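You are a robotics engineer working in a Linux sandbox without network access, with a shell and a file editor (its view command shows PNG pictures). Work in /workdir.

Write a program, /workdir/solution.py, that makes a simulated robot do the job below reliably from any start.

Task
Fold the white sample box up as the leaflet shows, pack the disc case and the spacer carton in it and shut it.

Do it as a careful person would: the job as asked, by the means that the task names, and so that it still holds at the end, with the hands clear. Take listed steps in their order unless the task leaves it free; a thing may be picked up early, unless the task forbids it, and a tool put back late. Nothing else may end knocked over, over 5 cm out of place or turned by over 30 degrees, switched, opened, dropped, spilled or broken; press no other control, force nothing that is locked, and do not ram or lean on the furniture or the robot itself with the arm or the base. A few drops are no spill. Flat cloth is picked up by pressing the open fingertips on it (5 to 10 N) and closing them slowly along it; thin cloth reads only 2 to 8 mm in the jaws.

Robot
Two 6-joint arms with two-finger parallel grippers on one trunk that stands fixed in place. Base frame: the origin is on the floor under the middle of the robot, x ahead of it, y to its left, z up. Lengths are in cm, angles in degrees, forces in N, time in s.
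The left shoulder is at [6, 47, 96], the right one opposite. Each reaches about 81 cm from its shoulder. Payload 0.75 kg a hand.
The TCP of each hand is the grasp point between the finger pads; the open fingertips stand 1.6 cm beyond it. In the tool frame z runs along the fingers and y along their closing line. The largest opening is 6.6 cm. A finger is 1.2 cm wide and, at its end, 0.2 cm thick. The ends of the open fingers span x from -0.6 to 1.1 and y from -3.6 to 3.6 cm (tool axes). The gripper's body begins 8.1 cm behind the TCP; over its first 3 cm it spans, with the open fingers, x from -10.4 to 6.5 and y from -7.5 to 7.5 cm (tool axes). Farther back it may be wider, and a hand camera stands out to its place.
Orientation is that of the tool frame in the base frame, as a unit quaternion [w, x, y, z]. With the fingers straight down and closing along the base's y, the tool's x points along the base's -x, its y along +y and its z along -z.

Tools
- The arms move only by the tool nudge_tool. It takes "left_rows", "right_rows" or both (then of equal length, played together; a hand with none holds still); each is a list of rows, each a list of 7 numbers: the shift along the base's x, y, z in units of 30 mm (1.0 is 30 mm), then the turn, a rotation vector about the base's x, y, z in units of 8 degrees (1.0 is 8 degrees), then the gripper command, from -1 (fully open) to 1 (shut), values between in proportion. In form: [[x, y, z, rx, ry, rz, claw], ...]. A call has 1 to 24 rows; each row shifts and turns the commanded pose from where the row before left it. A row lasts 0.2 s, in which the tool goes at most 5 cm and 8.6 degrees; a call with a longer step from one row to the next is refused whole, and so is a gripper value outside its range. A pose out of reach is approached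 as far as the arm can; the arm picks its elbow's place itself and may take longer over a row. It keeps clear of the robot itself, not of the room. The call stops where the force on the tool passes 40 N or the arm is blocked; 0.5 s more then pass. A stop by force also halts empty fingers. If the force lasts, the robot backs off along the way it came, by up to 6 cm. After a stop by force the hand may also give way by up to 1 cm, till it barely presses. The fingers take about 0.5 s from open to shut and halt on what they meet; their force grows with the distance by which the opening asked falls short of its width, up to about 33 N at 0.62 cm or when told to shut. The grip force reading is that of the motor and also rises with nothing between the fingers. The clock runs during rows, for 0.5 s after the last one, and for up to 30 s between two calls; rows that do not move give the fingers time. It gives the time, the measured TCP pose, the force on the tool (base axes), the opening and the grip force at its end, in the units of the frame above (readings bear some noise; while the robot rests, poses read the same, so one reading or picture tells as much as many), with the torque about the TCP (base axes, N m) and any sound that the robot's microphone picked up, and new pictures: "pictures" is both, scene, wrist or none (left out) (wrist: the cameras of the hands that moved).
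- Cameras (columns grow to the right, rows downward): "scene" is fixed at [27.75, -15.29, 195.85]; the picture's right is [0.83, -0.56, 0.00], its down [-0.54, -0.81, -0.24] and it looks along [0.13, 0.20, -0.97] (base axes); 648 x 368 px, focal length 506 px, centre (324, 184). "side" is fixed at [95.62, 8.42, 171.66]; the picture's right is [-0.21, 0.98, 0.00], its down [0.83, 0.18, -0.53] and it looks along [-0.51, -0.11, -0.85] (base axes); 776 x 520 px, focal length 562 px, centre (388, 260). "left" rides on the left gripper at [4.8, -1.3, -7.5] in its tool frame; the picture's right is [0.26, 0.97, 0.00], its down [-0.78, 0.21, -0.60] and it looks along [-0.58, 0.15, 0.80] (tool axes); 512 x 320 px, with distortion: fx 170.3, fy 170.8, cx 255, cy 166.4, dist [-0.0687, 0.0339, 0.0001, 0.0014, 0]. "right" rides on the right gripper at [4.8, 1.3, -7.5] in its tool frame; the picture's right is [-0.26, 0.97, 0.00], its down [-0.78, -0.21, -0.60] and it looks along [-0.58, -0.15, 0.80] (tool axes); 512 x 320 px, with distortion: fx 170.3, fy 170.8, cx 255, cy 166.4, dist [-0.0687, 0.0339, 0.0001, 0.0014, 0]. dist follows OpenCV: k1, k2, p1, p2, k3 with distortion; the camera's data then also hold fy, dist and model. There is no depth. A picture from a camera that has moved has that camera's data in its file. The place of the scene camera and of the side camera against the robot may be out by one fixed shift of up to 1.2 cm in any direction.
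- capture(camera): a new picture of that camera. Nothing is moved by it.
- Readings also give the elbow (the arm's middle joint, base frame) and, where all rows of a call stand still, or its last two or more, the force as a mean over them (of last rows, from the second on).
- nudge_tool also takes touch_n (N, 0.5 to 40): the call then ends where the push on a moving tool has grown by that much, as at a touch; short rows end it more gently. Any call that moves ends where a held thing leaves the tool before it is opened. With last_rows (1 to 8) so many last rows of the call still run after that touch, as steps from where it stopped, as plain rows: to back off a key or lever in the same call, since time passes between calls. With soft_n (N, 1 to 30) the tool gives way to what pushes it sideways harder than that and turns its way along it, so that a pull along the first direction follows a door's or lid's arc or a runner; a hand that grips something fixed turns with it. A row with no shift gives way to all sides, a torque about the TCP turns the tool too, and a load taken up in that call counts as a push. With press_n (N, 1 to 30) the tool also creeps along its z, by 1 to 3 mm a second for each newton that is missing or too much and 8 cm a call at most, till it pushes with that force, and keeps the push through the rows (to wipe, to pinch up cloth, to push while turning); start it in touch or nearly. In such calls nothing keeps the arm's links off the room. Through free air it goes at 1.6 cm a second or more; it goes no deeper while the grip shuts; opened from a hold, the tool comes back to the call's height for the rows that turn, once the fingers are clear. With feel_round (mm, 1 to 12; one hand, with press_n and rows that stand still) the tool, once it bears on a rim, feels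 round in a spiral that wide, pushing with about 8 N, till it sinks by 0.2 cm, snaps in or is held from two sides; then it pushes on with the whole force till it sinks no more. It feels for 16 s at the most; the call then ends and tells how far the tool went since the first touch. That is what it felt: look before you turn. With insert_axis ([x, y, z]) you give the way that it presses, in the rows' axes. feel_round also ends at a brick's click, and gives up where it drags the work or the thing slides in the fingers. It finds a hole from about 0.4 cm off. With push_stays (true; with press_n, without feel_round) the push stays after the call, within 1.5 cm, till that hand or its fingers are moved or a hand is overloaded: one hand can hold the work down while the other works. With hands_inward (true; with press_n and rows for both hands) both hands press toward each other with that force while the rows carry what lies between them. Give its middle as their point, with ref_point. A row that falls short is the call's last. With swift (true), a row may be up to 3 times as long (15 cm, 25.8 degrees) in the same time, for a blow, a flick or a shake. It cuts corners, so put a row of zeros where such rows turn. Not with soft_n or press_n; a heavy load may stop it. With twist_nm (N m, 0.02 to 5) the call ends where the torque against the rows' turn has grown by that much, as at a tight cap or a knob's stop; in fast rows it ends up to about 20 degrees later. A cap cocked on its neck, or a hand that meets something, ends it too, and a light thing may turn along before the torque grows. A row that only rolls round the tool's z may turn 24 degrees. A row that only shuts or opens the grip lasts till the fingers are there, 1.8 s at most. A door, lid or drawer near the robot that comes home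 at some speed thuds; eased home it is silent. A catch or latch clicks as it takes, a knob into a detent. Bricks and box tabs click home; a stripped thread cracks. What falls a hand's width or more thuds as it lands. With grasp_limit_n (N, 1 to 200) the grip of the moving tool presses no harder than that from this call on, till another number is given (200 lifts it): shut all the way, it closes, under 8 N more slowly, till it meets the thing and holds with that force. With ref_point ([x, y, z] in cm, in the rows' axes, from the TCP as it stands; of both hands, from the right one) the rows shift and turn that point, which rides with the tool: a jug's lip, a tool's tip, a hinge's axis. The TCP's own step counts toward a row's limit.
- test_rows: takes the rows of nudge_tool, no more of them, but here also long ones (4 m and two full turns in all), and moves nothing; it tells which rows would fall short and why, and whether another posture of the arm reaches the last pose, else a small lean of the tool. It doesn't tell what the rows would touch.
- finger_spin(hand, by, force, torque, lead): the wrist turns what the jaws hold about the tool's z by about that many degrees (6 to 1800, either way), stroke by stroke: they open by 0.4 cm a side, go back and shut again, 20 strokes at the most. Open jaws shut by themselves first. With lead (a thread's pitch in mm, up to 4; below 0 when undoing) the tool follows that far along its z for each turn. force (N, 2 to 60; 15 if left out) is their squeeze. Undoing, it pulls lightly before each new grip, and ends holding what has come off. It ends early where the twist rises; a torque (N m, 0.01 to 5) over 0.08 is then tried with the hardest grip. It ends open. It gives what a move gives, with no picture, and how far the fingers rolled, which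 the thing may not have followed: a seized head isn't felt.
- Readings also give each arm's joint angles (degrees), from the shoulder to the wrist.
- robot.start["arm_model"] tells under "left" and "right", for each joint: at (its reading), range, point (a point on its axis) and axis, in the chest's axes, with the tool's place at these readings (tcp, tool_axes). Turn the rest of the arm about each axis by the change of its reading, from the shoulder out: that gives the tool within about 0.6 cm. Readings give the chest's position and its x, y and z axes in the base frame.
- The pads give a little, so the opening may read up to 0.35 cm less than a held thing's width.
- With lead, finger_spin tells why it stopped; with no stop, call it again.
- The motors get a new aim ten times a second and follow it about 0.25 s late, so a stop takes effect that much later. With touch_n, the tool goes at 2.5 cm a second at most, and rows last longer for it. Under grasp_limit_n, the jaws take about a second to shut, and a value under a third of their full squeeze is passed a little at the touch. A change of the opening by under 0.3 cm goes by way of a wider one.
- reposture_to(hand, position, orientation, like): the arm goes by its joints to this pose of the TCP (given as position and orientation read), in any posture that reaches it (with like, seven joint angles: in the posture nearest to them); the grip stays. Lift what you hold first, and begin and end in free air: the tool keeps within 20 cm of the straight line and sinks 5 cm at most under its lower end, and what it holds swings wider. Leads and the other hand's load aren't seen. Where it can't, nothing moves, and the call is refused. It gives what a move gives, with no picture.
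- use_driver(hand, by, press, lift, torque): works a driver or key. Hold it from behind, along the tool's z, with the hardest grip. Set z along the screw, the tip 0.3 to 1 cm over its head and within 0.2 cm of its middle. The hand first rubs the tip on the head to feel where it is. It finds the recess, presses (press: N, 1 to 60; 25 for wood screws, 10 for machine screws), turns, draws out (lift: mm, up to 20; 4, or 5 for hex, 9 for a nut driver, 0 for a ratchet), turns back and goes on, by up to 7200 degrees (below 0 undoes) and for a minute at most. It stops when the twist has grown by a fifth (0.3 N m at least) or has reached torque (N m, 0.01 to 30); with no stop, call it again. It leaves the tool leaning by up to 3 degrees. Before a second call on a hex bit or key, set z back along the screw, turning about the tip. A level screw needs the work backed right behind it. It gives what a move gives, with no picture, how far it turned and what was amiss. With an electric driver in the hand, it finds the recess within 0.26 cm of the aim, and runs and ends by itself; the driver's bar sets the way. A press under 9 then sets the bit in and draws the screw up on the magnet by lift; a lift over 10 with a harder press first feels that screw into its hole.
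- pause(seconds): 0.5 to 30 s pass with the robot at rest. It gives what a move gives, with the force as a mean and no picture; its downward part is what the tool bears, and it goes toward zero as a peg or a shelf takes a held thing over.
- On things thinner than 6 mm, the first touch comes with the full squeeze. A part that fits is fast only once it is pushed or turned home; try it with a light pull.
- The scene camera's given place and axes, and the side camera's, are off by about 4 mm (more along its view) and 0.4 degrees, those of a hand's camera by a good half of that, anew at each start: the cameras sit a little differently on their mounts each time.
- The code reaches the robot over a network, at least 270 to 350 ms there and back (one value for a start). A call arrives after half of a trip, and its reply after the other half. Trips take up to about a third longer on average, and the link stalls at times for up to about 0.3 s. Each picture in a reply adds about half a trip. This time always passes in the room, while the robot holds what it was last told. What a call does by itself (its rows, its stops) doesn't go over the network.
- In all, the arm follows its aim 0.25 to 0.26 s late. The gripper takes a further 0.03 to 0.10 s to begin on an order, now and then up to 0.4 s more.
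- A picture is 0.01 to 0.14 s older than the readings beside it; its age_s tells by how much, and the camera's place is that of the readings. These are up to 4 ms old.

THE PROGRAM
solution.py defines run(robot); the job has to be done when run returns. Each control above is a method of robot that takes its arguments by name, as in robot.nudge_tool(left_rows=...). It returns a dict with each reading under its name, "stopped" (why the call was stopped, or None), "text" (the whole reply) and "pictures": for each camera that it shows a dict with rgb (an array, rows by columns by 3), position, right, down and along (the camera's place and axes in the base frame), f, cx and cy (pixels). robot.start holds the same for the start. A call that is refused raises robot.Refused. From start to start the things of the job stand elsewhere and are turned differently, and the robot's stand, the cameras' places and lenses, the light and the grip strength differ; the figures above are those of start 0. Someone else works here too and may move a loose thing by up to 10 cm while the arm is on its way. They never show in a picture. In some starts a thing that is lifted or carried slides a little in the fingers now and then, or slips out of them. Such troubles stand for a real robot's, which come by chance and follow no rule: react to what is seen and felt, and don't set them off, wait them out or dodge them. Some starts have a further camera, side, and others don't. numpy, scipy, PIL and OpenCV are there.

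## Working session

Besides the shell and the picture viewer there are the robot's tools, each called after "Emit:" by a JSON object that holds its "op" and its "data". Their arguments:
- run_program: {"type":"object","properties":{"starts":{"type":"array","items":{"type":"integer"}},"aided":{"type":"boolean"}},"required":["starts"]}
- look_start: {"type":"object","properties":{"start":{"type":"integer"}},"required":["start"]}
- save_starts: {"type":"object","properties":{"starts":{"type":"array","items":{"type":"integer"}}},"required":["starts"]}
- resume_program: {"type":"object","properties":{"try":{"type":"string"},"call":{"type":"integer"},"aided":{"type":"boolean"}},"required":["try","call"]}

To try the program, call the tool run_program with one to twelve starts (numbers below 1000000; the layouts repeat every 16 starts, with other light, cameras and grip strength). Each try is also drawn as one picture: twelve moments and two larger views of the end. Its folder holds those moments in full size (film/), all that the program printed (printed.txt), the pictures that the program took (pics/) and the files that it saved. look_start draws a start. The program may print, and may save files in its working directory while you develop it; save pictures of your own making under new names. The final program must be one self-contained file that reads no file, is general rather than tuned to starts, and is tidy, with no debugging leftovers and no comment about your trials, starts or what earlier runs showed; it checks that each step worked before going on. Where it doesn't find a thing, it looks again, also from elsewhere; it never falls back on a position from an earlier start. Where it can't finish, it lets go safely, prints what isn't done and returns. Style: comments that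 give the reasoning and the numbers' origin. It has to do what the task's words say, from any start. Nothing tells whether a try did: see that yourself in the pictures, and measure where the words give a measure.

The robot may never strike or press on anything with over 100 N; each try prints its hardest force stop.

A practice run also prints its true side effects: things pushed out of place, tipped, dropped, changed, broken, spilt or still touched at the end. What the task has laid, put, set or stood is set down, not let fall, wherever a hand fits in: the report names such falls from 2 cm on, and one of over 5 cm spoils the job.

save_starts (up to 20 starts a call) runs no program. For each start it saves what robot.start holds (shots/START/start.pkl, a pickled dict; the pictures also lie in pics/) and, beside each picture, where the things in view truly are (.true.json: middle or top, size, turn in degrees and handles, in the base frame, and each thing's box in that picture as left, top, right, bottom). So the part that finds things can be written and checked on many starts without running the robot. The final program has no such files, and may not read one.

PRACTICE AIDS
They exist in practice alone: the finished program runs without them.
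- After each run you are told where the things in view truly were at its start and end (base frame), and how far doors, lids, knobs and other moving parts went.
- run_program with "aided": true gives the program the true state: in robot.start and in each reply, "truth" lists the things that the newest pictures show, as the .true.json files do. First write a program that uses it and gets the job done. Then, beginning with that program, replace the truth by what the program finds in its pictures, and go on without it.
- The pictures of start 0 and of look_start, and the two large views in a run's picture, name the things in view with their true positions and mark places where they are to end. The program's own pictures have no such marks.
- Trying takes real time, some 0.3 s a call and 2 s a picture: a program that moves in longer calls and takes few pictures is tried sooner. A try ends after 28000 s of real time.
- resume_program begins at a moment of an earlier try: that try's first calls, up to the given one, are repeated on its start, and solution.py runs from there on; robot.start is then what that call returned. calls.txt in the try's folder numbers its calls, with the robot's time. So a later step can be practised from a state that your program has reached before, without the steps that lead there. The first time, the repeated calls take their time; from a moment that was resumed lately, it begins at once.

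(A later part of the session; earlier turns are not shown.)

```bash
cd /workdir; cat src/i_fold.py
```

```text
# ---------------------------------------------------------------- folding

AJAR, LEAN, TOP = (22, 10), 5, 40
PRESS = 24.0     # a planted fingertip holds about half of this sideways
NIPS = (26, 15), (28, 15), (24, 12), (28, 12)       # press and grip (N) that are tried in turn on a flat flap


def peak_for(rest):
    """A crease springs back to five eighths of the angle that it was bent to, less 4 degrees. Its
    friction also keeps it at any angle up to 15 degrees short of that."""
    return (rest + 4) / 0.625


class Folder(Finder):
    """The steps that fold the blank."""

    def __init__(self, robot):
        super().__init__(robot)
        self.roles = make_roles()
        self.todo = [*SIDES, *EARS, "inner", "raise", "front", *LID_FLAPS, "back", "lid"]      # as on the leaflet
        self.set = {}       # the angles to which flaps have sprung back

    def choose(self, step):
        """Hands and settings for a step. If none will do, the box is moved to where some will."""
        for _ in range(4):
            plan = self.plan(self.roles[step]) or not self.handles() and self.plan(self.roles[step], least=-0.7)
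            if plan:
                self.park(*(hand for hand in HANDS if hand not in dict(plan)))
                return plan
            self.relocate(step)
        raise Failed("no hand reaches the %s" % step)

    def handles(self):
        return [flap for flap in SIDES + LID_FLAPS if self.tracker.angles()[flap] > 45]

    def find_place(self, steps, pinch, free):
        """The nearest place to which the box can be drawn, clear of the points free, and where most
        of the next steps can be done: the boxes on the way there, the hand and the settings of its pinch."""
        B, c = self.tracker.box()
        outline = marks(fold(self.tracker.angles()))[0][::3]
        footing = np.array([(x, y, 0) for x in (-4, 4) for y in (0, 12)])

        def room(box):
            points = outline @ box[0].T + box[1]
            return min(self.clearance(points, 0) - 2, cdist(points[:, :2], free[:, :2]).min(initial=99) - 4,
                       -self.table.distance(footing @ box[0].T + box[1]).max())

        moves = [(x, y, yaw) for x in range(-24, 25, 2) for y in range(-30, 31, 2) for yaw in range(-63, 64, 7)]
        least, best, most = min(0, room((B, c)) - 0.01), None, 0
        for x, y, yaw in sorted(moves, key=lambda m: np.hypot(np.hypot(m[0], m[1]), 0.3 * m[2])):
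            end = rot(EZ, yaw) @ B, c + vec(x, y, 0)
            if not (26 < end[1][0] < 56 and abs(end[1][1]) < 25) or room(end) < 0:
                continue
            if not all(self.plan(self.roles[step], end, 1.0) for step in steps[most::-1]):
                continue
            way = [(rot(EZ, s * yaw) @ B, c + s * vec(x, y, 0)) for s in np.linspace(0, 1, 8)]
            if min(map(room, way)) < least:
                continue
            pinches = []
            for hand in HANDS:
                costs = np.full((len(way), len(pinch.cost)), np.inf)
                for row, box in zip(costs, way):
                    index, cost, _ = self.options(hand, pinch, box, 0, ())
                    row[index] = cost
                pinches.append((costs.max(0).min(), hand, costs.max(0).argmin()))
            cost, hand, index = min(pinches)
            if cost < np.inf:
                best, most = (way, hand, pinch.settings[index]), most + 1
                while most < len(steps) and self.plan(self.roles[steps[most]], end, 1.0):
                    most += 1
                if most == len(steps):
                    break
        self.found = most
        return best

    def relocate(self, first=None, free=np.zeros((0, 3))):
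        """Draws the box over the table by one of its upright flaps."""
        steps = [step for step in dict.fromkeys([first, *self.todo]) if step in self.roles]
        place = self.handles() and self.find_place(steps, pinch_role(self.handles(), self.tracker.angles()), free)
        if not place:
            raise Failed("the box cannot be brought to where a hand reaches the %s" % steps[0])
        way, hand, settings = place
        self.park(HANDS[hand == "left"])
        p, R = self.pinch(hand, settings)
        self.move(hand, *((c + B @ (p + 0.1 * EZ), B @ R) for B, c in way), step=1)
        self.settle(hand, within=0.3)
        self.note("drawn", hand, self.found)
        self.tracker.put(*way[-1])
        self.unpinch(hand, settings)
        self.measure(hand, {settings[0]: (self.tracker.angles()[settings[0]], 3)}, 1.5)

    def pinch(self, hand, settings):
        angles = self.tracker.angles()
        self.approach(hand, *pinch_pose(settings, angles, 5), 3.5)
        self.go(hand, pinch_pose(settings, angles), (None, None, 0), (), (), (), grasp_limit_n=25)
        if not 0.05 < self.arms[hand].gap < 0.6:
            raise Stopped("the fingers missed the %s" % settings[0])
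        return pinch_pose(settings, angles)

    def unpinch(self, hand, settings):
        """Leaves a flap as far folded as it will stay; its friction keeps it where it is left."""
        flap, angles = settings[0], self.tracker.angles()
        if self.set.get(flap, 0) > 75:
            angles[flap] = 89 if flap in SIDES else self.set[flap]
            self.go(hand, (*pinch_pose(settings, angles), None, 0 * EZ), (), step=0.3)
            self.tracker.expect(flap, angles[flap], 2)
        self.go(hand, (*pinch_pose(settings, angles), 3.5), (), pinch_pose(settings, angles, 5))

    def approach(self, hand, p, R, opening):
        """Takes a hand to a pose in free air by the box, and corrects it by its own camera."""
        if np.linalg.norm(self.local(hand)[0] - p) > 3 or np.trace(self.local(hand)[1].T @ R) < 2.8:
            self.travel(hand, *self.world(p, R)[:2], opening)
        self.go(hand, (p, R, opening))
        self.sight(hand, p, R)

    def sight(self, hand, p, R):
        for _ in range(3):
            self.settle(hand, *self.world(p, R)[:2])
            self.watch(hand)
            if np.linalg.norm(self.local(hand)[0] - p) < 0.35:
                break

    def measure(self, hand, guesses, slid=0.5):
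        """Finds the box again, and the angles of hinges given as name: (guess, spread)."""
        self.tracker.disturb(slid, 3 * slid)
        for hinge, (guess, spread) in guesses.items():
            self.tracker.expect(hinge, guess, spread)
        if slid > 0.6:
            self.look("scene")
        self.look(hand, guesses)

    def bent(self, flap):
        angles = self.tracker.angles()
        return angles[flap] + (angles["top"] if flap == "inner" else 0)

    def plant(self, hand, p, R, force):
        """Sets the fingertips down lightly, and only then presses: near its shoulder an arm is so
        stiff that 3 mm make 15 N. Returns how much higher than expected they have come to stand."""
        self.go(hand, (p, R), (None, None, None, -7 * EZ), step=0.4)
        higher = np.clip(self.local(hand)[0][2] - p[2], -0.6, 0.6)
        self.go(hand, (p + higher * EZ, R, None, -force * EZ), ())
        self.note("planted %.2f" % higher, hand, force)
        return higher

    def level(self, hand, flap, pose, tilt):
        """Rolls the pressed hand until the outer fingertip only just bears on the table. The
        torque about the TCP tells how the load is shared. Returns the tilt that was found."""
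        arm, axis = self.arms[hand], self.tracker.box()[0] @ cross(PANELS[flap][2], EZ)
        below = False       # whether the outer tip has been felt to bear
        for _ in range(14):
            outer = 0.5 + axis @ arm.torque / (PRESS * arm.gap)
            below |= outer > 0.3
            if below and outer < 0.3 or tilt < -7:
                break
            self.note("level %.2f" % outer, hand, tilt)
            tilt += (0.5 if outer > 0.75 else 0.25) if below else -0.7
            self.go(hand, pose(tilt), ())
        return tilt

    def stroke(self, hand, flap, settings, press, grip):
        """Plants one fingertip inside the hinge, nips the flap's edge with the other one and rolls
        the hand over the planted tip."""
        arm, (depth, _, inset), angle = self.arms[hand], edge_of(flap), self.bent(flap)
        flat, overhang, higher = angle < 6, depth * np.cos(np.radians(angle)), 0.0
        if not flat:    # the farther inside, the faster the flap rises; for the inner wall both hinges now bend
            inset = np.clip(OPEN - 0.65 - overhang, inset + 0.85 * (flap == "inner"), 2.2)
        span = inset + overhang
        tilt, wide = np.interp(angle, (6, 6.1, 10, 18), (-3, -0.5, 0, 3)), min(OPEN, span + 0.6 + angle / 30)

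        def pose(tilt, gap=wide, lift=0.0):
            return straddle(flap, settings, inset, tilt, gap, lift + higher)[:2]

        self.approach(hand, *pose(tilt, wide, 1.5 + depth * np.sin(np.radians(angle))), wide)
        self.sight(hand, *pose(tilt, wide, 0.8))
        higher = self.plant(hand, *pose(tilt), PRESS if flat else AJAR[0])
        # The hand has to move in step with the jaws, or they drag the planted tip.
        if flat:
            tilt = self.level(hand, flap, pose, tilt)
            self.go(hand, (*pose(tilt, span), span - 1.5), (), (), (), (), grasp_limit_n=5)
            self.note("shut", hand, span)
            peak, tilt = self.pry(hand, PANELS[flap][2], pose, tilt, span, press, grip)
        else:
            self.go(hand, *((*pose(tilt, gap), gap) for gap in np.arange(span - 0.7, wide - 0.3, 0.4)[::-1]), (),
                    grasp_limit_n=7)
            self.note("shut", hand, span)
            tilt = self.roll_up(hand, PANELS[flap][2], pose, tilt, *AJAR)
            peak = tilt + np.degrees(np.arccos(np.clip((arm.gap - inset * np.cos(np.radians(tilt))) / depth, 0, 1))) - 8
        # The flap is let go while the box is still held down, lest its spring push the box away.
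        arm.opening, arm.twist = arm.gap, np.zeros(3)
        self.go(hand, (*pose(tilt, arm.gap), None, -9 * EZ), (*pose(tilt, OPEN), OPEN), (None, None, None, 0 * EZ), pose(tilt, OPEN, 1), step=0.4)
        self.go(hand, pose(0, OPEN, 5.5))
        rest = max(angle, 0.625 * peak - 9 * (1 + 0.5 * (flap == "inner")))
        self.measure(hand, {flap: (rest, 8 if flat else 12)}, 1.0 if peak > 90 else 0.4)

    def pry(self, hand, out, pose, tilt, span, press, grip):
        """On a flat flap only friction carries the edge and holds the planted tip. It is scarcest at
        14 to 17 degrees, where the crease begins to yield, so there the hand presses as hard as the
        force stop allows, leans against the edge, and keeps its soft wrist from twisting under the
        one-sided load. What little set a slipped stroke leaves lets the next one get the fingertip
        under the edge. Returns the angle to which the flap has come, and the hand's tilt."""
        arm, B = self.arms[hand], self.tracker.box()[0]
        gap, peak, force, yaw = min(span, arm.gap + 0.1), 0, PRESS, 0
        if gap > span - 0.7:
            self.go(hand, pose(tilt + 1, gap))
            for end in np.r_[tilt + np.r_[2.5, 6:20:2], 24, 32, 40]:
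                force = np.clip(force + 0.6 * ((press if end < 20 else 22) - arm.force[2]), 18, 34)
                yaw += 0.3 * arm.torque[2]
                arm.twist = B @ (force * gap / 2 * cross(out, EZ) + yaw * EZ)
                self.go(hand, *((*pose(t, gap * (1 - 0.05 * (t / 33) ** 2)), None, -force * EZ - 3 * out)
                                for t in np.linspace(tilt, end, 4)[1:]), grasp_limit_n=grip)
                tilt = end
                self.note("tilt", hand, tilt)
                if self.reply[hand + "_grip_force"] < 3:
                    break
                peak = 1.2 * tilt
        return peak, tilt

    def roll_up(self, hand, out, pose, tilt, press, grip):
        """The edge of a flap that stands ajar slides up the finger once it meets it steeply enough.
        So the jaws shut on as long as they can, and the hand rolls on whenever they stall. It leans
        against the edge, so that the table's friction carries what the planted tip cannot."""
        arm, force = self.arms[hand], press
        self.go(hand, (*pose(tilt, arm.gap), None, -force * EZ - LEAN * out))
        self.note("leant", hand, tilt)
        while tilt < TOP - 2:
            gap = arm.gap
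            force = np.clip(force + 0.6 * (press - arm.force[2]), 12, 30)
            load = -force * EZ - LEAN * out * (gap > 3)
            arm.twist = self.tracker.box()[0] @ (force * gap / 2 * cross(out, EZ))
            if gap < arm.opening + 0.25 and gap > 1.8:
                end = max(1.2, gap - 1.2)
                self.go(hand, *((*pose(tilt, g + 0.3), g, load) for g in ((gap + end) / 2, end)), (), (), grasp_limit_n=grip)
            else:
                tilts = np.linspace(tilt, TOP if gap < 1.8 else min(TOP, tilt + 9), 12 if gap < 1.8 else 5)[1:]
                self.go(hand, *((*pose(t, gap), max(1.2, gap - 0.9), load) for t in tilts), grasp_limit_n=grip)
                tilt = tilts[-1]
            self.note("roll", hand, tilt)
        return tilt

    def overbend(self, hand, flap, settings, peak, seconds=8):
        """Plants one fingertip as far inside the hinge as the jaws allow, and with the other one
        presses the standing flap down toward it. The lever is two thirds of that inset, which
        keeps the hand's tilt under 42 degrees."""
        depth, angle, (_, hinge, out, _) = edge_of(flap)[0], self.bent(flap), PANELS[flap]
        double = flap == "inner"        # its two hinges act like one between them, above the board
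        shift, rise, higher = 0.35 * double, 0.35 * double, 0.0
        M, t = fold(self.tracker.angles())[flap]
        overhang = (M @ (hinge + depth * out - CARD / 2 * EZ) + t - hinge) @ out
        inset = min(5.0 if double else 5.6, OPEN - 0.55 - overhang - shift)       # the outer finger passes the edge by 0.55 cm
        lever, inward = 0.67 * inset - CARD / 2 - rise, -out
        if inset < depth - 0.3:         # the flap's edge would meet the planted finger
            peak = min(peak, 157)

        def pose(tilt, gap, lift=0.0):
            return straddle(flap, settings, inset + shift, tilt, gap, lift + higher)

        self.approach(hand, *pose(3, OPEN, 6.2))
        self.go(hand, pose(3, OPEN, 0.7))
        higher = self.plant(hand, *pose(3, OPEN)[:2], 18)
        way = []
        for theta in np.radians(np.arange(peak, angle, -6)[::-1]):
            side = CARD / 2 + rise
            x, z = inset + lever * np.cos(theta) + side * np.sin(theta), rise + lever * np.sin(theta) - side * np.cos(theta) - CARD / 2
            help_ = 2 * np.sin(theta) * np.clip((np.degrees(theta) - angle) / 40, 0, 1)
            way.append((*pose(np.degrees(np.arctan2(z, x)), np.hypot(x, z)), help_ * inward - 18 * EZ))
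        self.go(hand, *way, (), step=1, grasp_limit_n=200)
        self.note("over", hand, peak)
        self.call("pause", seconds=seconds)
        self.note("held", hand, peak)
        self.go(hand, *((*point[:3], -10 * EZ) for point in way[::-2]), (None, None, None, 0 * EZ), step=1)
        self.go(hand, pose(20, 6.2, 1), pose(3, OPEN, 3), pose(3, OPEN, 6.2), (pose(3, OPEN, 6.5)[0] + 3 * inward,))
        # A side that is laid right over swings its ears outward, as they meet the blank.
        ears = {ear: (np.interp(peak, (140, 165), (0, -35)), 10) for ear in EARS if PANELS[ear][0] == flap}
        self.measure(hand, {flap: (max(angle, 0.625 * peak - 9 * (1 + double)), 6), **ears}, 1.0)

    def crease(self, flap, goal, within=4):
        """Bends a flap that lies flat until it stays at the angle goal."""
        extra = 0
        for attempt in range(20):
            angle = self.set[flap] = self.bent(flap)
            if angle > goal - within:
                return
            (hand, settings), = self.choose(flap)
            try:
                if angle < 50:
                    self.stroke(hand, flap, settings, *NIPS[attempt % len(NIPS)])
                else:
                    self.overbend(hand, flap, settings, min(178, peak_for(goal) + 8 + 12 * (flap == "inner") + extra))
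                    extra += min(4, goal - self.bent(flap))
            except Stopped:
                self.withdraw(hand, OPEN)
                self.go(hand, straddle(flap, settings, 1, 0, OPEN, 6.2))
                self.measure(hand, {flap: (angle + 10, 15)}, 1.5)
            if self.bent(flap) < angle + 2:     # the fingertip holds at some places and postures, and not at others
                role = self.roles[flap][0]
                role.cost += [0.6 * (along == settings[0]) + 0.2 * (flip == settings[2]) for along, _, flip in role.settings]
        raise Failed("the %s would not stay folded" % flap)

    def hold(self, hand, p, R, gap):
        """Presses the blank to the table with both fingertips."""
        self.approach(hand, p + HOVER * EZ, R, gap)
        self.go(hand, (p + 0.7 * EZ,))
        self.go(hand, (p,), (None, None, None, -14 * EZ), step=0.4)

    def let_go(self, hand):
        self.go(hand, (None, None, None, 0 * EZ), (self.local(hand)[0] + HOVER * EZ,))

    def push(self, hand, poses, limit=6.0):
        """Follows poses against a resistance. The arm gives way by up to a centimetre for 3 N, so
        the force that it is missing is added as it goes, up to limit."""
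        arm = self.arms[hand]
        for pose in poses:
            J = arm.fk(arm.q)[2][:3]
            miss = (arm.target()[0] - arm.pose()[0]) * [1, 1, 0]
            load = arm.load + 0.7 * np.linalg.solve(J / STIFFNESS @ J.T, miss)
            self.move(hand, (*self.world(*pose)[:3], load * min(1, limit / (np.linalg.norm(load) + 1e-9))), step=1)
            self.note("push", hand, np.linalg.norm(arm.load))

    def fold_ear(self, ear):
        """One hand pinches the side and presses it down while the other one pushes the ear round.
        An ear short of 80 degrees blocks its wall; a front ear past 90 is in the inner wall's way."""
        (hand, R), (holder, settings) = self.choose(ear)
        goal = 89 if "front" in ear else 91
        side, peak = PANELS[ear][0], peak_for(goal) + 6
        held = HELD if "front" in self.todo else 90     # the locked front wall keeps the sides upright
        if self.in_way(hand, holder, pinch_pose(settings, self.tracker.angles())):
            self.park(hand)
        self.pinch(holder, settings)
        self.go(holder, pinch_pose(settings, {side: held}), (None, None, None, -12 * EZ), step=0.3)
        self.tracker.expect(side, held, 3)
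        for _ in range(3):
            angle = self.tracker.angles()[ear]
            angle = -62 if angle < 20 else angle - 25
            self.approach(hand, *ear_pose(ear, R, held, angle, 3.5))
            self.go(hand, *(ear_pose(ear, R, held, a) for a in np.arange(angle, 135, 12)))
            self.push(hand, [ear_pose(ear, R, held, peak)] * 3, 3)
            self.go(hand, *((*ear_pose(ear, R, held, a), 0 * EZ) for a in np.arange(peak, 62, -15)), ear_pose(ear, R, held, 65, 4))
            self.measure(hand, {ear: (goal, 7), side: (held, 3)}, 0.2)
            if self.tracker.angles()[ear] > goal - 7:
                break
            peak = min(165, peak + goal - self.tracker.angles()[ear])
        else:
            raise Failed("the %s would not stay folded" % ear)
        self.unpinch(holder, settings)

    def in_way(self, hand, holder, spot):
        arm = self.arms[holder]
        q = arm.ik(*self.world(*spot)[:2])[0] - arm.error
        return between(self.arms[hand].balls(self.arms[hand].q), arm.balls(q)) < 9

    def brace(self, step):
        """Chooses both hands for a step and has the second one hold the floor down."""
        (hand, settings), (holder, spot), *rest = self.choose(step)
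        if not self.arms[holder].load.any() or np.linalg.norm(self.local(holder)[0] - spot[0]) > 1 or np.trace(self.local(holder)[1].T @ spot[1]) < 2.9:
            for each in HANDS:
                if self.arms[each].load.any():
                    self.let_go(each)
            if self.in_way(hand, holder, spot):
                self.park(hand)
            self.hold(holder, *spot)
        return hand, settings, *rest

    def overlook(self):
        """Takes a hand to where its camera has the whole box in view."""
        (hand, pose), = self.choose("view")
        self.travel(hand, *self.world(*pose)[:2], OPEN)
        return hand

    def check(self, least):
        """Has flaps folded anew that have been knocked back to less than these angles."""
        self.measure(self.overlook(), {flap: (self.tracker.angles()[flap], 4) for flap in least}, 0.3)
        low = [flap for flap, angle in least.items() if self.tracker.angles()[flap] < angle]
        if low:
            self.redo(low, "the %s has been knocked back" % low[0])

    def raise_front(self):
        """Lifts the front wall by the inner wall, so that it stays ajar and a fingertip gets under it."""
        self.check(dict.fromkeys(EARS[2:], 78))
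        hand, settings = self.brace("raise")
        angle = self.tracker.angles()["front"]
        self.approach(hand, *front_pinch(settings, angle, 4.5)[:2], 4)
        self.go(hand, (*front_pinch(settings, angle)[:2], 4), (None, None, 0), (), (), (), grasp_limit_n=20)
        self.note("pinched", hand, 0)
        self.go(hand, *(front_pinch(settings, a) for a in np.linspace(angle, 42, 8)), step=0.5)
        self.note("raised", hand, 50)
        self.call("pause", seconds=4)
        self.go(hand, *(front_pinch(settings, a) for a in (34, 26, 18)), (None, None, 4), (), (*front_pinch(settings, 18, 4.5)[:2], OPEN))
        self.measure(hand, {"front": (20, 5), "inner": (self.tracker.angles()["inner"] - 5, 5)}, 0.2)

    def see_front(self):
        """The front wall may lie flat, stand ajar, have sprung back, be wedged between the sides, or be locked."""
        rolled = self.tracker.angles()["top"], self.tracker.angles()["inner"]
        self.see_from_afar(FRONT, [(angle, *rolled) for angle in (0, 18, 35)] + [(52, 30, 88), (88, 30, 88), (90, 90, 90)])

    def redo(self, steps, reason):
        self.todo[:0] = steps
        raise Stopped(reason)

    def lock_front(self):
        """Raises the front wall with the outer finger, then rolls the inner wall over the ears
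        with the inner finger and squeezes its tabs into the slots."""
        angle, clicks = self.tracker.angles()["front"], self.clicks
        if angle > 80 and self.bent("inner") > 165 and clicks:     # it had locked before something stopped the step
            return
        if angle < 9:
            self.redo(["raise"], "the front wall has not stayed ajar")
        hand, settings, (helper, (top, R)) = self.brace("front")
        u, z = spoke(5.9, angle)
        self.approach(hand, *front_pose(settings, u + 1.2, z + HOVER, 32, OPEN))
        self.go(hand, front_pose(settings, u + 1.2, max(z - 0.8, 0.5), 32, OPEN))
        self.settle(hand)
        self.note("beside", hand, 0)
        self.go(hand, *(front_lift(settings, a) for a in np.arange(angle - 5, 70, 6)), step=0.7, grasp_limit_n=25)
        self.note("lift", hand, 70)
        self.push(hand, [front_lift(settings, a) for a in (76, 82, 84, 84)], 4)
        self.push(hand, [front_roll(settings, a) for a in (70, 85, 100, 110, 120, 130, 140, 150, 160, 170, 180)], 4)
        self.go(hand, (None, None, 0), (), (), ())
        self.note("squeezed", hand, 0)
        for hinge, angle in (("front", 90), ("top", 55), ("inner", 124)):
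            self.tracker.expect(hinge, angle, 1)
        self.let_go(helper)
        self.approach(helper, top + 3.5 * EZ, R, 0)
        self.go(helper, (top + 0.8 * EZ,))
        self.go(helper, (top,))
        # The inner wall only slides down while the jaws ease off. A light press brings its tabs
        # to the floor, the squeeze then draws them over the slots, and a hard press snaps them in.
        for press in (27, 30, 32):
            self.go(helper, (None, None, None, -15 * EZ), (), step=0.3)
            self.go(hand, (None, None, 1.02), (), (), (None, None, 1.35), ())
            self.note("open", hand, 1.35)
            self.arms[hand].goal = self.arms[hand].q.copy()
            self.go(hand, (front_roll(settings, 180)[0], None, 1.35), (None, None, 0), (), (), (), grasp_limit_n=200)
            self.note("squeezed", hand, 0)
            self.go(helper, (None, None, None, -press * EZ), ())
            self.note("pressed", helper, press)
            self.go(hand, (None, None, 1.02), (), (), (None, None, 1.35), ())
            self.note("open", hand, 1.35)
            if self.clicks > clicks:
                break
        self.go(hand, (None, None, 0), (), (), (), (None, None, 1.02), (), (), (None, None, 1.35), ())     # for the second tab
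        self.let_go(helper)
        p, R, _ = front_roll(settings, 180)
        self.go(hand, (p, R, None, 0 * EZ), (p, R, 2.6), (), (p + 6 * EZ,), (None, None, OPEN))
        if self.clicks == clicks:
            raise Stopped("the front wall's tabs have not clicked home")
        for hinge in FRONT + SIDES + EARS[2:]:
            self.tracker.expect(hinge, 90, 0.7)
        self.measure(hand, {}, 0.6)
```

```bash
cd /workdir; cat src/j_pack.py src/k_job.py
```

```text
# ---------------------------------------------------------------- packing

# Grips, as the hand's lean, its distance from the item's middle and its roll. Only the upright ones fit
# between the box's walls; the others reach up to 9 cm farther.
UPRIGHT = [(lean, 0, 0) for lean in (0, 10, -10, 18, -18, 25, -25, 30)]
EASY, PACKING = grasp_role(UPRIGHT[:-1], {}), grasp_role(UPRIGHT, {})
FETCHING = grasp_role([(lean, off, roll) for lean in (0, 14, -14, 26, -26, 38, -38, -46) for off in (0, 2, 3.8)
                       for roll in (0, -10, 10) if abs(lean) > 20 or not off], {})
# States of back wall and lid before the lid is swung over: flat, sunk, raised, and bent at the wrong hinge.
LID_AJAR = [(0, 0), (12, 1), (LID_LOW, 1), (3, 23), (16, 26)]
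# And after that: sprung back, leaning on a finger, standing on its tuck, and shut.
LID_OVER = [(40, 25), (52, 50), (74, 50), (80, 64), (89, 91)]


class Packer(Folder):
    """The steps that fill the box and shut it."""

    def __init__(self, robot):
        super().__init__(robot)
        self.todo[-1:-1] = [item.name for item in self.items]
        self.stowed = set()
        self.carried = None
        self.swung = False      # whether the lid has been swung over

    def raise_back(self):
        """Lifts the lid by a wing, so that it stays ajar and a finger gets under its end later."""
        if self.lid_rise() < 8:
            self.check({**dict.fromkeys(EARS[:2] + LID_FLAPS, 80), "tuck": 66})
        hand, settings = self.brace("back" if self.loose else "back, packed")
        start = self.lid_rise()
        self.approach(hand, *lid_pinch(settings, start, 5), 3.5)
        self.go(hand, lid_pinch(settings, start), (None, None, 0), (), (), (), grasp_limit_n=14)
        self.note("pinched", hand, 0)
        if not 0.05 < self.arms[hand].gap < 0.6:
            raise Stopped("the fingers missed the %s" % settings[0])
        for totals in np.split(np.linspace(start, LID_UP, 18), 3):
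            self.go(hand, *(lid_pinch(settings, total) for total in totals), step=1)
            self.note("lid", hand, totals[-1])
        self.call("pause", seconds=3)
        self.go(hand, *(lid_pinch(settings, total) for total in np.linspace(LID_UP, 38, 8)), (None, None, 3), (), lid_pinch(settings, 38, 5), step=1.5)
        self.see(hand, LID, LID_AJAR)
        self.let_go(HANDS[hand == "left"])
        angles = self.tracker.angles()
        if angles["back"] < 12 < angles["lid"]:     # the lid has bent instead: an ear that leans outward blocks the wall
            self.check(dict.fromkeys(EARS[:2], 87))
        if self.lid_rise() < 14:
            raise Stopped("the back wall has not stayed up")

    def lid_rise(self):
        """The angle under which the lid's end is seen from the foot of the back wall."""
        M, t = fold(self.tracker.angles())["lid"]
        _, y, z = M @ PANELS["tuck"][1] + t - PANELS["back"][1]
        return max(0.0, np.degrees(np.arctan2(z, y)))

    def see_lid(self):
        """The scene camera hardly tells the lid's two hinges apart, so a hand's camera has the last word."""
        states = LID_AJAR + LID_OVER * self.swung
        self.see_from_afar(LID, states)
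        self.see(self.overlook(), LID, states)

    def grasps(self, item, hand, role, ground=None, least=0.0):
        """For each grip with which this hand reaches the item, the cost and the settings."""
        (B, c), found = self.tracker.box(), {}
        walls = standing(self.tracker.angles()) @ B.T + c
        for index, cost, balls in zip(*self.options(hand, role, ground or item.ground(), least, [item.name])):
            if (cdist(balls[-1], walls).min(1, initial=99) > RADII).all():
                found.setdefault(role.settings[index][0], (cost, role.settings[index]))
        return found

    def rim(self, item, ground):
        return border(item.size / 2, 2) @ ground[0].T + ground[1]

    def fits(self, item, ground, beside_box=True):
        """Whether an item can lie there, on the table and with room for the fingers."""
        rim, placed = self.rim(item, ground), self.tracker.placed()
        blank = np.vstack([marks(placed)[0][::3], *(R @ vec(*PANELS[name][3].mean(0), 0) + t for name, (R, t) in placed.items())])
        return (self.table.distance(rim).max() < -1 and self.clearance(rim + EZ, 0, [item.name]) > 2
                and (not beside_box or cdist(rim[:, :2], blank[:, :2]).min() > 2.8))

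    def aside(self, item, ground):
        """How far an item would lie from the blank if that lay where both hands reach it best."""
        lid = np.sign(self.tracker.box()[0][1, 1])
        return Solid.block((28, 56, 50), vec(42, 7 * lid, TABLE)).distance(self.rim(item, ground)).min()

    def find_stowage(self, item):
        """Hand, settings there and here, and the place that is most out of the way."""
        options = {hand: self.grasps(item, hand, FETCHING) for hand in HANDS}
        hands, far = [hand for hand in HANDS if options[hand]], 8 if "front" in self.todo else 0
        grounds = [(rot(EZ, yaw), c) for c in self.on_table(2, -3) for yaw in range(0, 180, 15)
                   if any(np.linalg.norm(c - self.arms[hand].shoulder) < 72 for hand in hands)]
        for ground in sorted(grounds, key=lambda g: 0.05 * np.linalg.norm(g[1] - item.c) - min(far, self.aside(item, g))):
            for hand in hands:
                if self.grasps(item, hand, EASY, ground, 1.0) and self.fits(item, ground):
                    there = self.grasps(item, hand, FETCHING, ground, 0.5)
                    grips = sorted(there.keys() & options[hand].keys(), key=lambda g: there[g][0] + options[hand][g][0])
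                    if grips:
                        return hand, options[hand][grips[0]][1], there[grips[0]][1], ground
        return None

    def find_rake(self, item, beside_box=True):
        """The hand, its way and the end of the shortest pull after which the item can be gripped."""
        B, c = item.ground()
        for pull in (4, 7, 10, 13):
            for out in (EY, -EY, EX, -EX):
                end = B, c - pull * B @ out
                if self.fits(item, end, beside_box) and any(self.grasps(item, hand, FETCHING, end, 1.0) for hand in HANDS):
                    plan = self.plan([rake_role(item.size, out)], (B, c), ignore=[item.name])
                    if plan:
                        return *plan[0], end
        return None

    def clear(self, items):
        """Moves one of these items to where it is out of the way and easy to pick, or at least
        rakes it to where it can be gripped, or draws the box away to make room for that."""
        for item in items:
            stowage = self.find_stowage(item)
            if stowage:
                hand, here, there, ground = stowage
                self.pick(hand, item, here)
                self.place(hand, item, there, lambda: ground, 4)
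                return self.stowed.add(item.name)
        for item in items:
            rake = self.find_rake(item)
            if rake:
                return self.rake(item, *rake[:2])
        rake = self.find_rake(items[0], False)
        if not rake:
            raise Failed("no hand reaches the %s" % items[0].name)
        return self.relocate(free=self.rim(items[0], rake[2]))

    def reach(self, hand, item, p, R, opening):
        """Takes a hand to a pose given in the item's frame, and corrects it by its own camera."""
        def pose():
            B, c = item.ground()
            return B @ p + c, B @ R

        if np.linalg.norm(self.arms[hand].pose()[0] - pose()[0]) > 3:
            self.park(HANDS[hand == "left"])
            self.travel(hand, *pose(), opening)
        self.settle(hand, *pose())
        self.locate(hand, item)

    def rake(self, item, hand, settings):
        p, R, out = settings
        self.reach(hand, item, p + 3 * EZ, R, 0.0)
        B, c = item.ground()
        p, out = B @ p + c, B @ out
        self.settle(hand, p + EZ, B @ R)
        self.move(hand, (p,), (None, None, None, -8 * EZ), (p - 4.5 * out, None, None, -8 * EZ - 2 * out),
                  (None, None, None, 0 * EZ), (p - 4.2 * out + 4 * EZ,), step=0.5)
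        self.park(hand)
        self.seek_item(item)

    def pick(self, hand, item, settings):
        arm = self.arms[hand]

        def pose(lift):
            (B, c), (p, R) = item.ground(), grasp_pose(settings, lift)
            return B @ p + c, B @ R

        for lift in (4, 2.3):
            self.reach(hand, item, *grasp_pose(settings, lift), OPEN)
        self.settle(hand, *pose(2.3))
        self.move(hand, pose(0), step=0.7)
        self.note("down", hand, 0)
        self.move(hand, (None, None, item.size[1] - 1), (), (), (), (), grasp_limit_n=25)
        self.note("gripped", hand, 0)
        if abs(arm.gap - item.size[1]) > 0.5:
            raise Stopped("the fingers missed the %s" % item.name)
        item.attach(arm)
        origin = item.ground()
        self.carried = hand, item, settings, lambda: origin, 4      # how to put it back
        self.solids.pop(item.name, None)
        self.move(hand, pose(3), step=1)

    def place(self, hand, item, settings, ground, height):
        """Sets a held item down from that height. ground tells the axes and the point on which
        it is to lie; the item may have slid in the fingers, so it is looked at first."""
        arm = self.arms[hand]

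        def pose(lift, off=0):
            (B, c), (p, R) = ground(), grasp_pose(settings, lift)
            return B @ p + c - off, B @ R

        self.travel(hand, *pose(height))
        for _ in range(2):
            self.settle(hand, *pose(height))
            view = self.watch(hand)
        item.follow(arm)
        share = item.fit(view, np.r_[0.6, 0.6, 0.4, np.radians((5, 5, 5))])
        self.note("in hand %.2f" % share, hand, 0)
        off = (item.c - arm.pose()[0] + pose(0)[0] - ground()[1]) * [1, 1, 0]
        item.attach(arm)
        self.settle(hand, *pose(height, off))
        self.move(hand, pose(0.7, off), step=1)
        arm.held, self.carried = np.zeros((0, 3)), None
        self.move(hand, pose(0, off), (None, None, None, -5 * EZ), step=0.3)
        self.note("set", hand, 0)
        self.move(hand, (None, None, item.size[1] + 0.8, 0 * EZ), (), (), pose(3, off), pose(height + 0.5, off), step=1.2)
        item.R, item.c = ground()[0], ground()[1] + item.size[2] / 2 * EZ
        self.locate(hand, item)

    def pack(self, item):
        for _ in range(10):
            options = {hand: self.grasps(item, hand, PACKING) for hand in HANDS}
            if any(options.values()):
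                break
            self.clear([item] + [other for other in self.loose if other is not item and other.name not in self.stowed])
        else:
            raise Failed("no hand reaches the %s" % item.name)
        hand = min(HANDS, key=lambda h: min(options[h].values(), default=(np.inf,))[0])
        self.roles[item.name] = [grasp_role(options[hand], self.tracker.angles(), item.spot, 6.3, [hand])]
        (hand, settings), = self.choose(item.name)
        self.pick(hand, item, options[hand][settings[0]][1])
        self.place(hand, item, settings, lambda: (self.tracker.box()[0], self.world(item.spot)[0]), 6.3)
        if np.linalg.norm(item.ground()[1] - self.world(item.spot)[0]) > 1.5:
            raise Stopped("the %s lies amiss" % item.name)
        self.loose.remove(item)
        del self.solids[item.name]

    def shut(self):
        """One hand steadies the box while the other one swings the lid over. The first hand then
        guides the tuck in behind the front wall."""
        if self.is_shut():
            return
        if self.lid_rise() < 12:
            self.redo(["back"], "the back wall has sunk")
        bent = self.tracker.angles()["lid"] > 12
        hand, settings = self.brace("lid, bent" if bent else "lid")
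        helper = HANDS[hand == "left"]
        self.swing(hand, settings, bent)
        self.tuck_in(hand, settings, helper)
        self.let_go(helper)
        self.let_go(hand)
        self.see_lid()
        if not self.is_shut():
            raise Stopped("the lid has not stayed shut")

    def swing(self, hand, settings, bent):
        """If the lid's hinge passes 55 degrees before the back wall stands, the wings run into the ears."""
        arm, total = self.arms[hand], np.clip(self.lid_rise() - 3, 10, 76)
        self.approach(hand, *lid_push(settings, total, 2, 8 * (total < 60)))
        self.go(hand, lid_push(settings, total, 2))
        self.swung = True
        if bent:
            self.go(hand, *(lid_push(settings, t) for t in np.arange(total, 80, 3)), *(lid_touch(settings, 52, 46, a) for a in (12, 2)), step=1.2)
            self.note("low", hand, 52)
            self.push(hand, [lid_touch(settings, back, 46, 2) for back in (62, 72, 82, 90, 90)], 5)
            legs = [[(*lid_touch(settings, 90, 48, 5), 0 * EZ)], [lid_push(settings, 143)]]
        else:
            legs = [[lid_push(settings, t) for t in totals] for totals in (np.arange(total, 129, 3), (132, 136), (140, 143))]
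        for leg in legs:
            self.go(hand, *leg, step=1.2)
            self.note("over", hand, 143)
            if np.linalg.norm(arm.pose()[0] - arm.target()[0]) > 1.5:
                raise Stopped("the lid has jammed")

    def tuck_in(self, hand, settings, helper):
        """The tuck's end passes the top of the front wall when the lid has turned by 165 degrees.
        Until then the helping hand keeps it pushed in. If the lid still comes to stand on it,
        2 cm too high, that is tried again before the lid can spring back."""
        arm, spot, (B, c) = self.arms[hand], self.arms[helper].target(), self.tracker.box()
        x, R = ((spot[0] - c) @ B)[0], B.T @ spot[1]

        def tucking(y, z=7.2):
            return vec(x, y - 0.48 * abs(R[1, 0]), z), R, 0.0

        self.go(helper, (None, None, None, 0 * EZ), tucking(-9), tucking(-11.5), step=1)
        self.go(hand, *(lid_push(settings, t) for t in (148, 153, 158, 162)), step=0.6)
        for farther in (0, 0.3, 0.6):
            self.note("hover", hand, 162)
            self.go(helper, tucking(-9.8), step=0.5)
            self.settle(helper, within=0.2)
            self.push(helper, [tucking(y + farther) for y in (-8.6, -8, -7.5, -7.5)], 5)
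            self.go(hand, lid_push(settings, 165), step=0.3)
            self.push(helper, [tucking(farther - 7.7, 6.6)], 5)
            self.go(hand, lid_push(settings, 171.5 + 3 * farther), step=0.3)
            self.note("in", hand, 171.5)
            self.go(helper, (*tucking(-11.5, 6.8), 0 * EZ), step=1)
            self.go(hand, lid_push(settings, 180), (None, None, None, -10 * EZ), (), step=0.4)
            self.note("pressed", hand, 0)
            if arm.pose()[0][2] < arm.target()[0][2] + 1:
                break
            self.go(hand, (None, None, None, 0 * EZ), lid_push(settings, 159), lid_push(settings, 162), step=0.6)

    def is_shut(self):
        """The lid is seen to lie level, and the spacer's colour does not show under it."""
        if sum(self.tracker.angles()[hinge] for hinge in LID) < 170:
            return False
        self.park(*HANDS)
        return not self.items[-1].spot_in(self.picture("scene"), places_round(self.tracker.box()[1], 20, 1), 1)

# ---------------------------------------------------------------- the job

class Job(Packer):
    """Takes the steps in turn, and takes a step again if something stopped it."""

    def tidy(self):
        """Clears the items out of the place where the blank is folded. One that has been moved is
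        moved again if it can now get farther, as by the other hand."""
        def worth(item):
            now = self.aside(item, item.ground())
            if now >= 2 or item.name not in self.stowed:
                return now < 2
            stowage = self.find_stowage(item)
            return stowage and self.aside(item, stowage[3]) > now + 4

        for _ in range(6 * ("front" in self.todo)):
            items = list(filter(worth, self.loose))
            if not items:
                break
            self.clear(items)

    def next_step(self):
        """The box can be moved only by a flap that stands, so any flap in reach may come first."""
        if self.handles():
            return self.todo[0]
        # The box creeps a little under the strokes, so a flap with reach to spare is better.
        for flaps, spare in ((SIDES, 2), (SIDES, 0.7), (LID_FLAPS, 1), (SIDES + LID_FLAPS, 0), (SIDES + LID_FLAPS, -0.7)):
            for flap in flaps:
                if self.plan(self.roles[flap], least=spare):
                    return flap
        raise Failed("no hand reaches a flap of the box")

    def glance(self):
        """Someone may have moved an item."""
        view = self.picture("scene")
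        for item in self.loose:
            before = item.c
            if self.spot_item(view, item) and np.linalg.norm(item.c - before) > 3:
                self.stowed.discard(item.name)

    def perform(self, step):
        # The front wall locks only between upright sides. The tuck has to meet the front wall
        # from outside, so it stays short of square.
        goals = {**dict.fromkeys(SIDES, (94, 4)), "inner": (90, 4), **dict.fromkeys(LID_FLAPS, (92, 4)), "tuck": (80, 3)}
        if step in goals:
            self.crease(step, *goals[step])
        elif step in EARS:
            self.fold_ear(step)
        elif step in ("raise", "front", "back", "lid"):
            {"raise": self.raise_front, "front": self.lock_front, "back": self.raise_back, "lid": self.shut}[step]()
        else:
            self.pack(next(item for item in self.items if item.name == step))

    def free_hands(self):
        """Puts back what a hand still carries, and lifts the hands off the work. Returns those."""
        if self.carried and self.arms[self.carried[0]].grips():
            with suppress(Stopped):
                self.place(*self.carried)
        self.carried = None
        low = [hand for hand, arm in self.arms.items() if arm.pose()[0][2] < TABLE + 22]
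        for arm in self.arms.values():
            arm.held = np.zeros((0, 3))
        for hand in sorted(low, key=lambda h: self.arms[h].load[2], reverse=True):
            with suppress(Stopped):
                self.withdraw(hand)
        return low

    def recover(self, step):
        """After a stop, nothing is taken for granted that the step may have changed."""
        hinges = chain(step) if step in EARS else [step] * (step in HINGES and step not in FRONT[:1] + LID)
        guesses = {hinge: (self.tracker.angles()[hinge], 12) for hinge in hinges}
        for hand in sorted(self.free_hands(), key=lambda h: np.linalg.norm(self.local(h)[0]))[:1]:
            if guesses:
                self.measure(hand, guesses, 1.0)
        if step in ("raise", "front"):
            self.see_front()
        if step in LID or "back" not in self.todo:
            self.see_lid()
        self.park(*HANDS)
        self.tracker.disturb(0.5, 1.5)
        self.look("scene")
        if self.tracker.share < 0.75:
            self.seek("box", self.spot_box_nearby)
        for item in self.loose:
            self.seek_item(item)

    def work(self):
        step, stopped, stops = None, False, Counter()
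        while self.todo:
            try:
                if stopped:
                    self.recover(step)
                step, stopped = None, False
                self.glance()
                self.tidy()
                step = self.next_step()
                self.perform(step)
                self.todo.remove(step)
            except Failed as stop:
                self.note("STOP " + str(stop), "left", stops[step])
                stops[step] += 1
                stopped = True
                if stops[step] > 7:
                    raise
        self.park(*HANDS)


def run(robot):
    job = Job(robot)
    try:
        job.survey()
        job.work()
    except (Failed, robot.Refused) as failure:
        with suppress(Failed, robot.Refused):
            job.free_hands()
            job.park(*HANDS)
        print("Not done, because %s: %s" % (failure, ", ".join(job.todo)))
```

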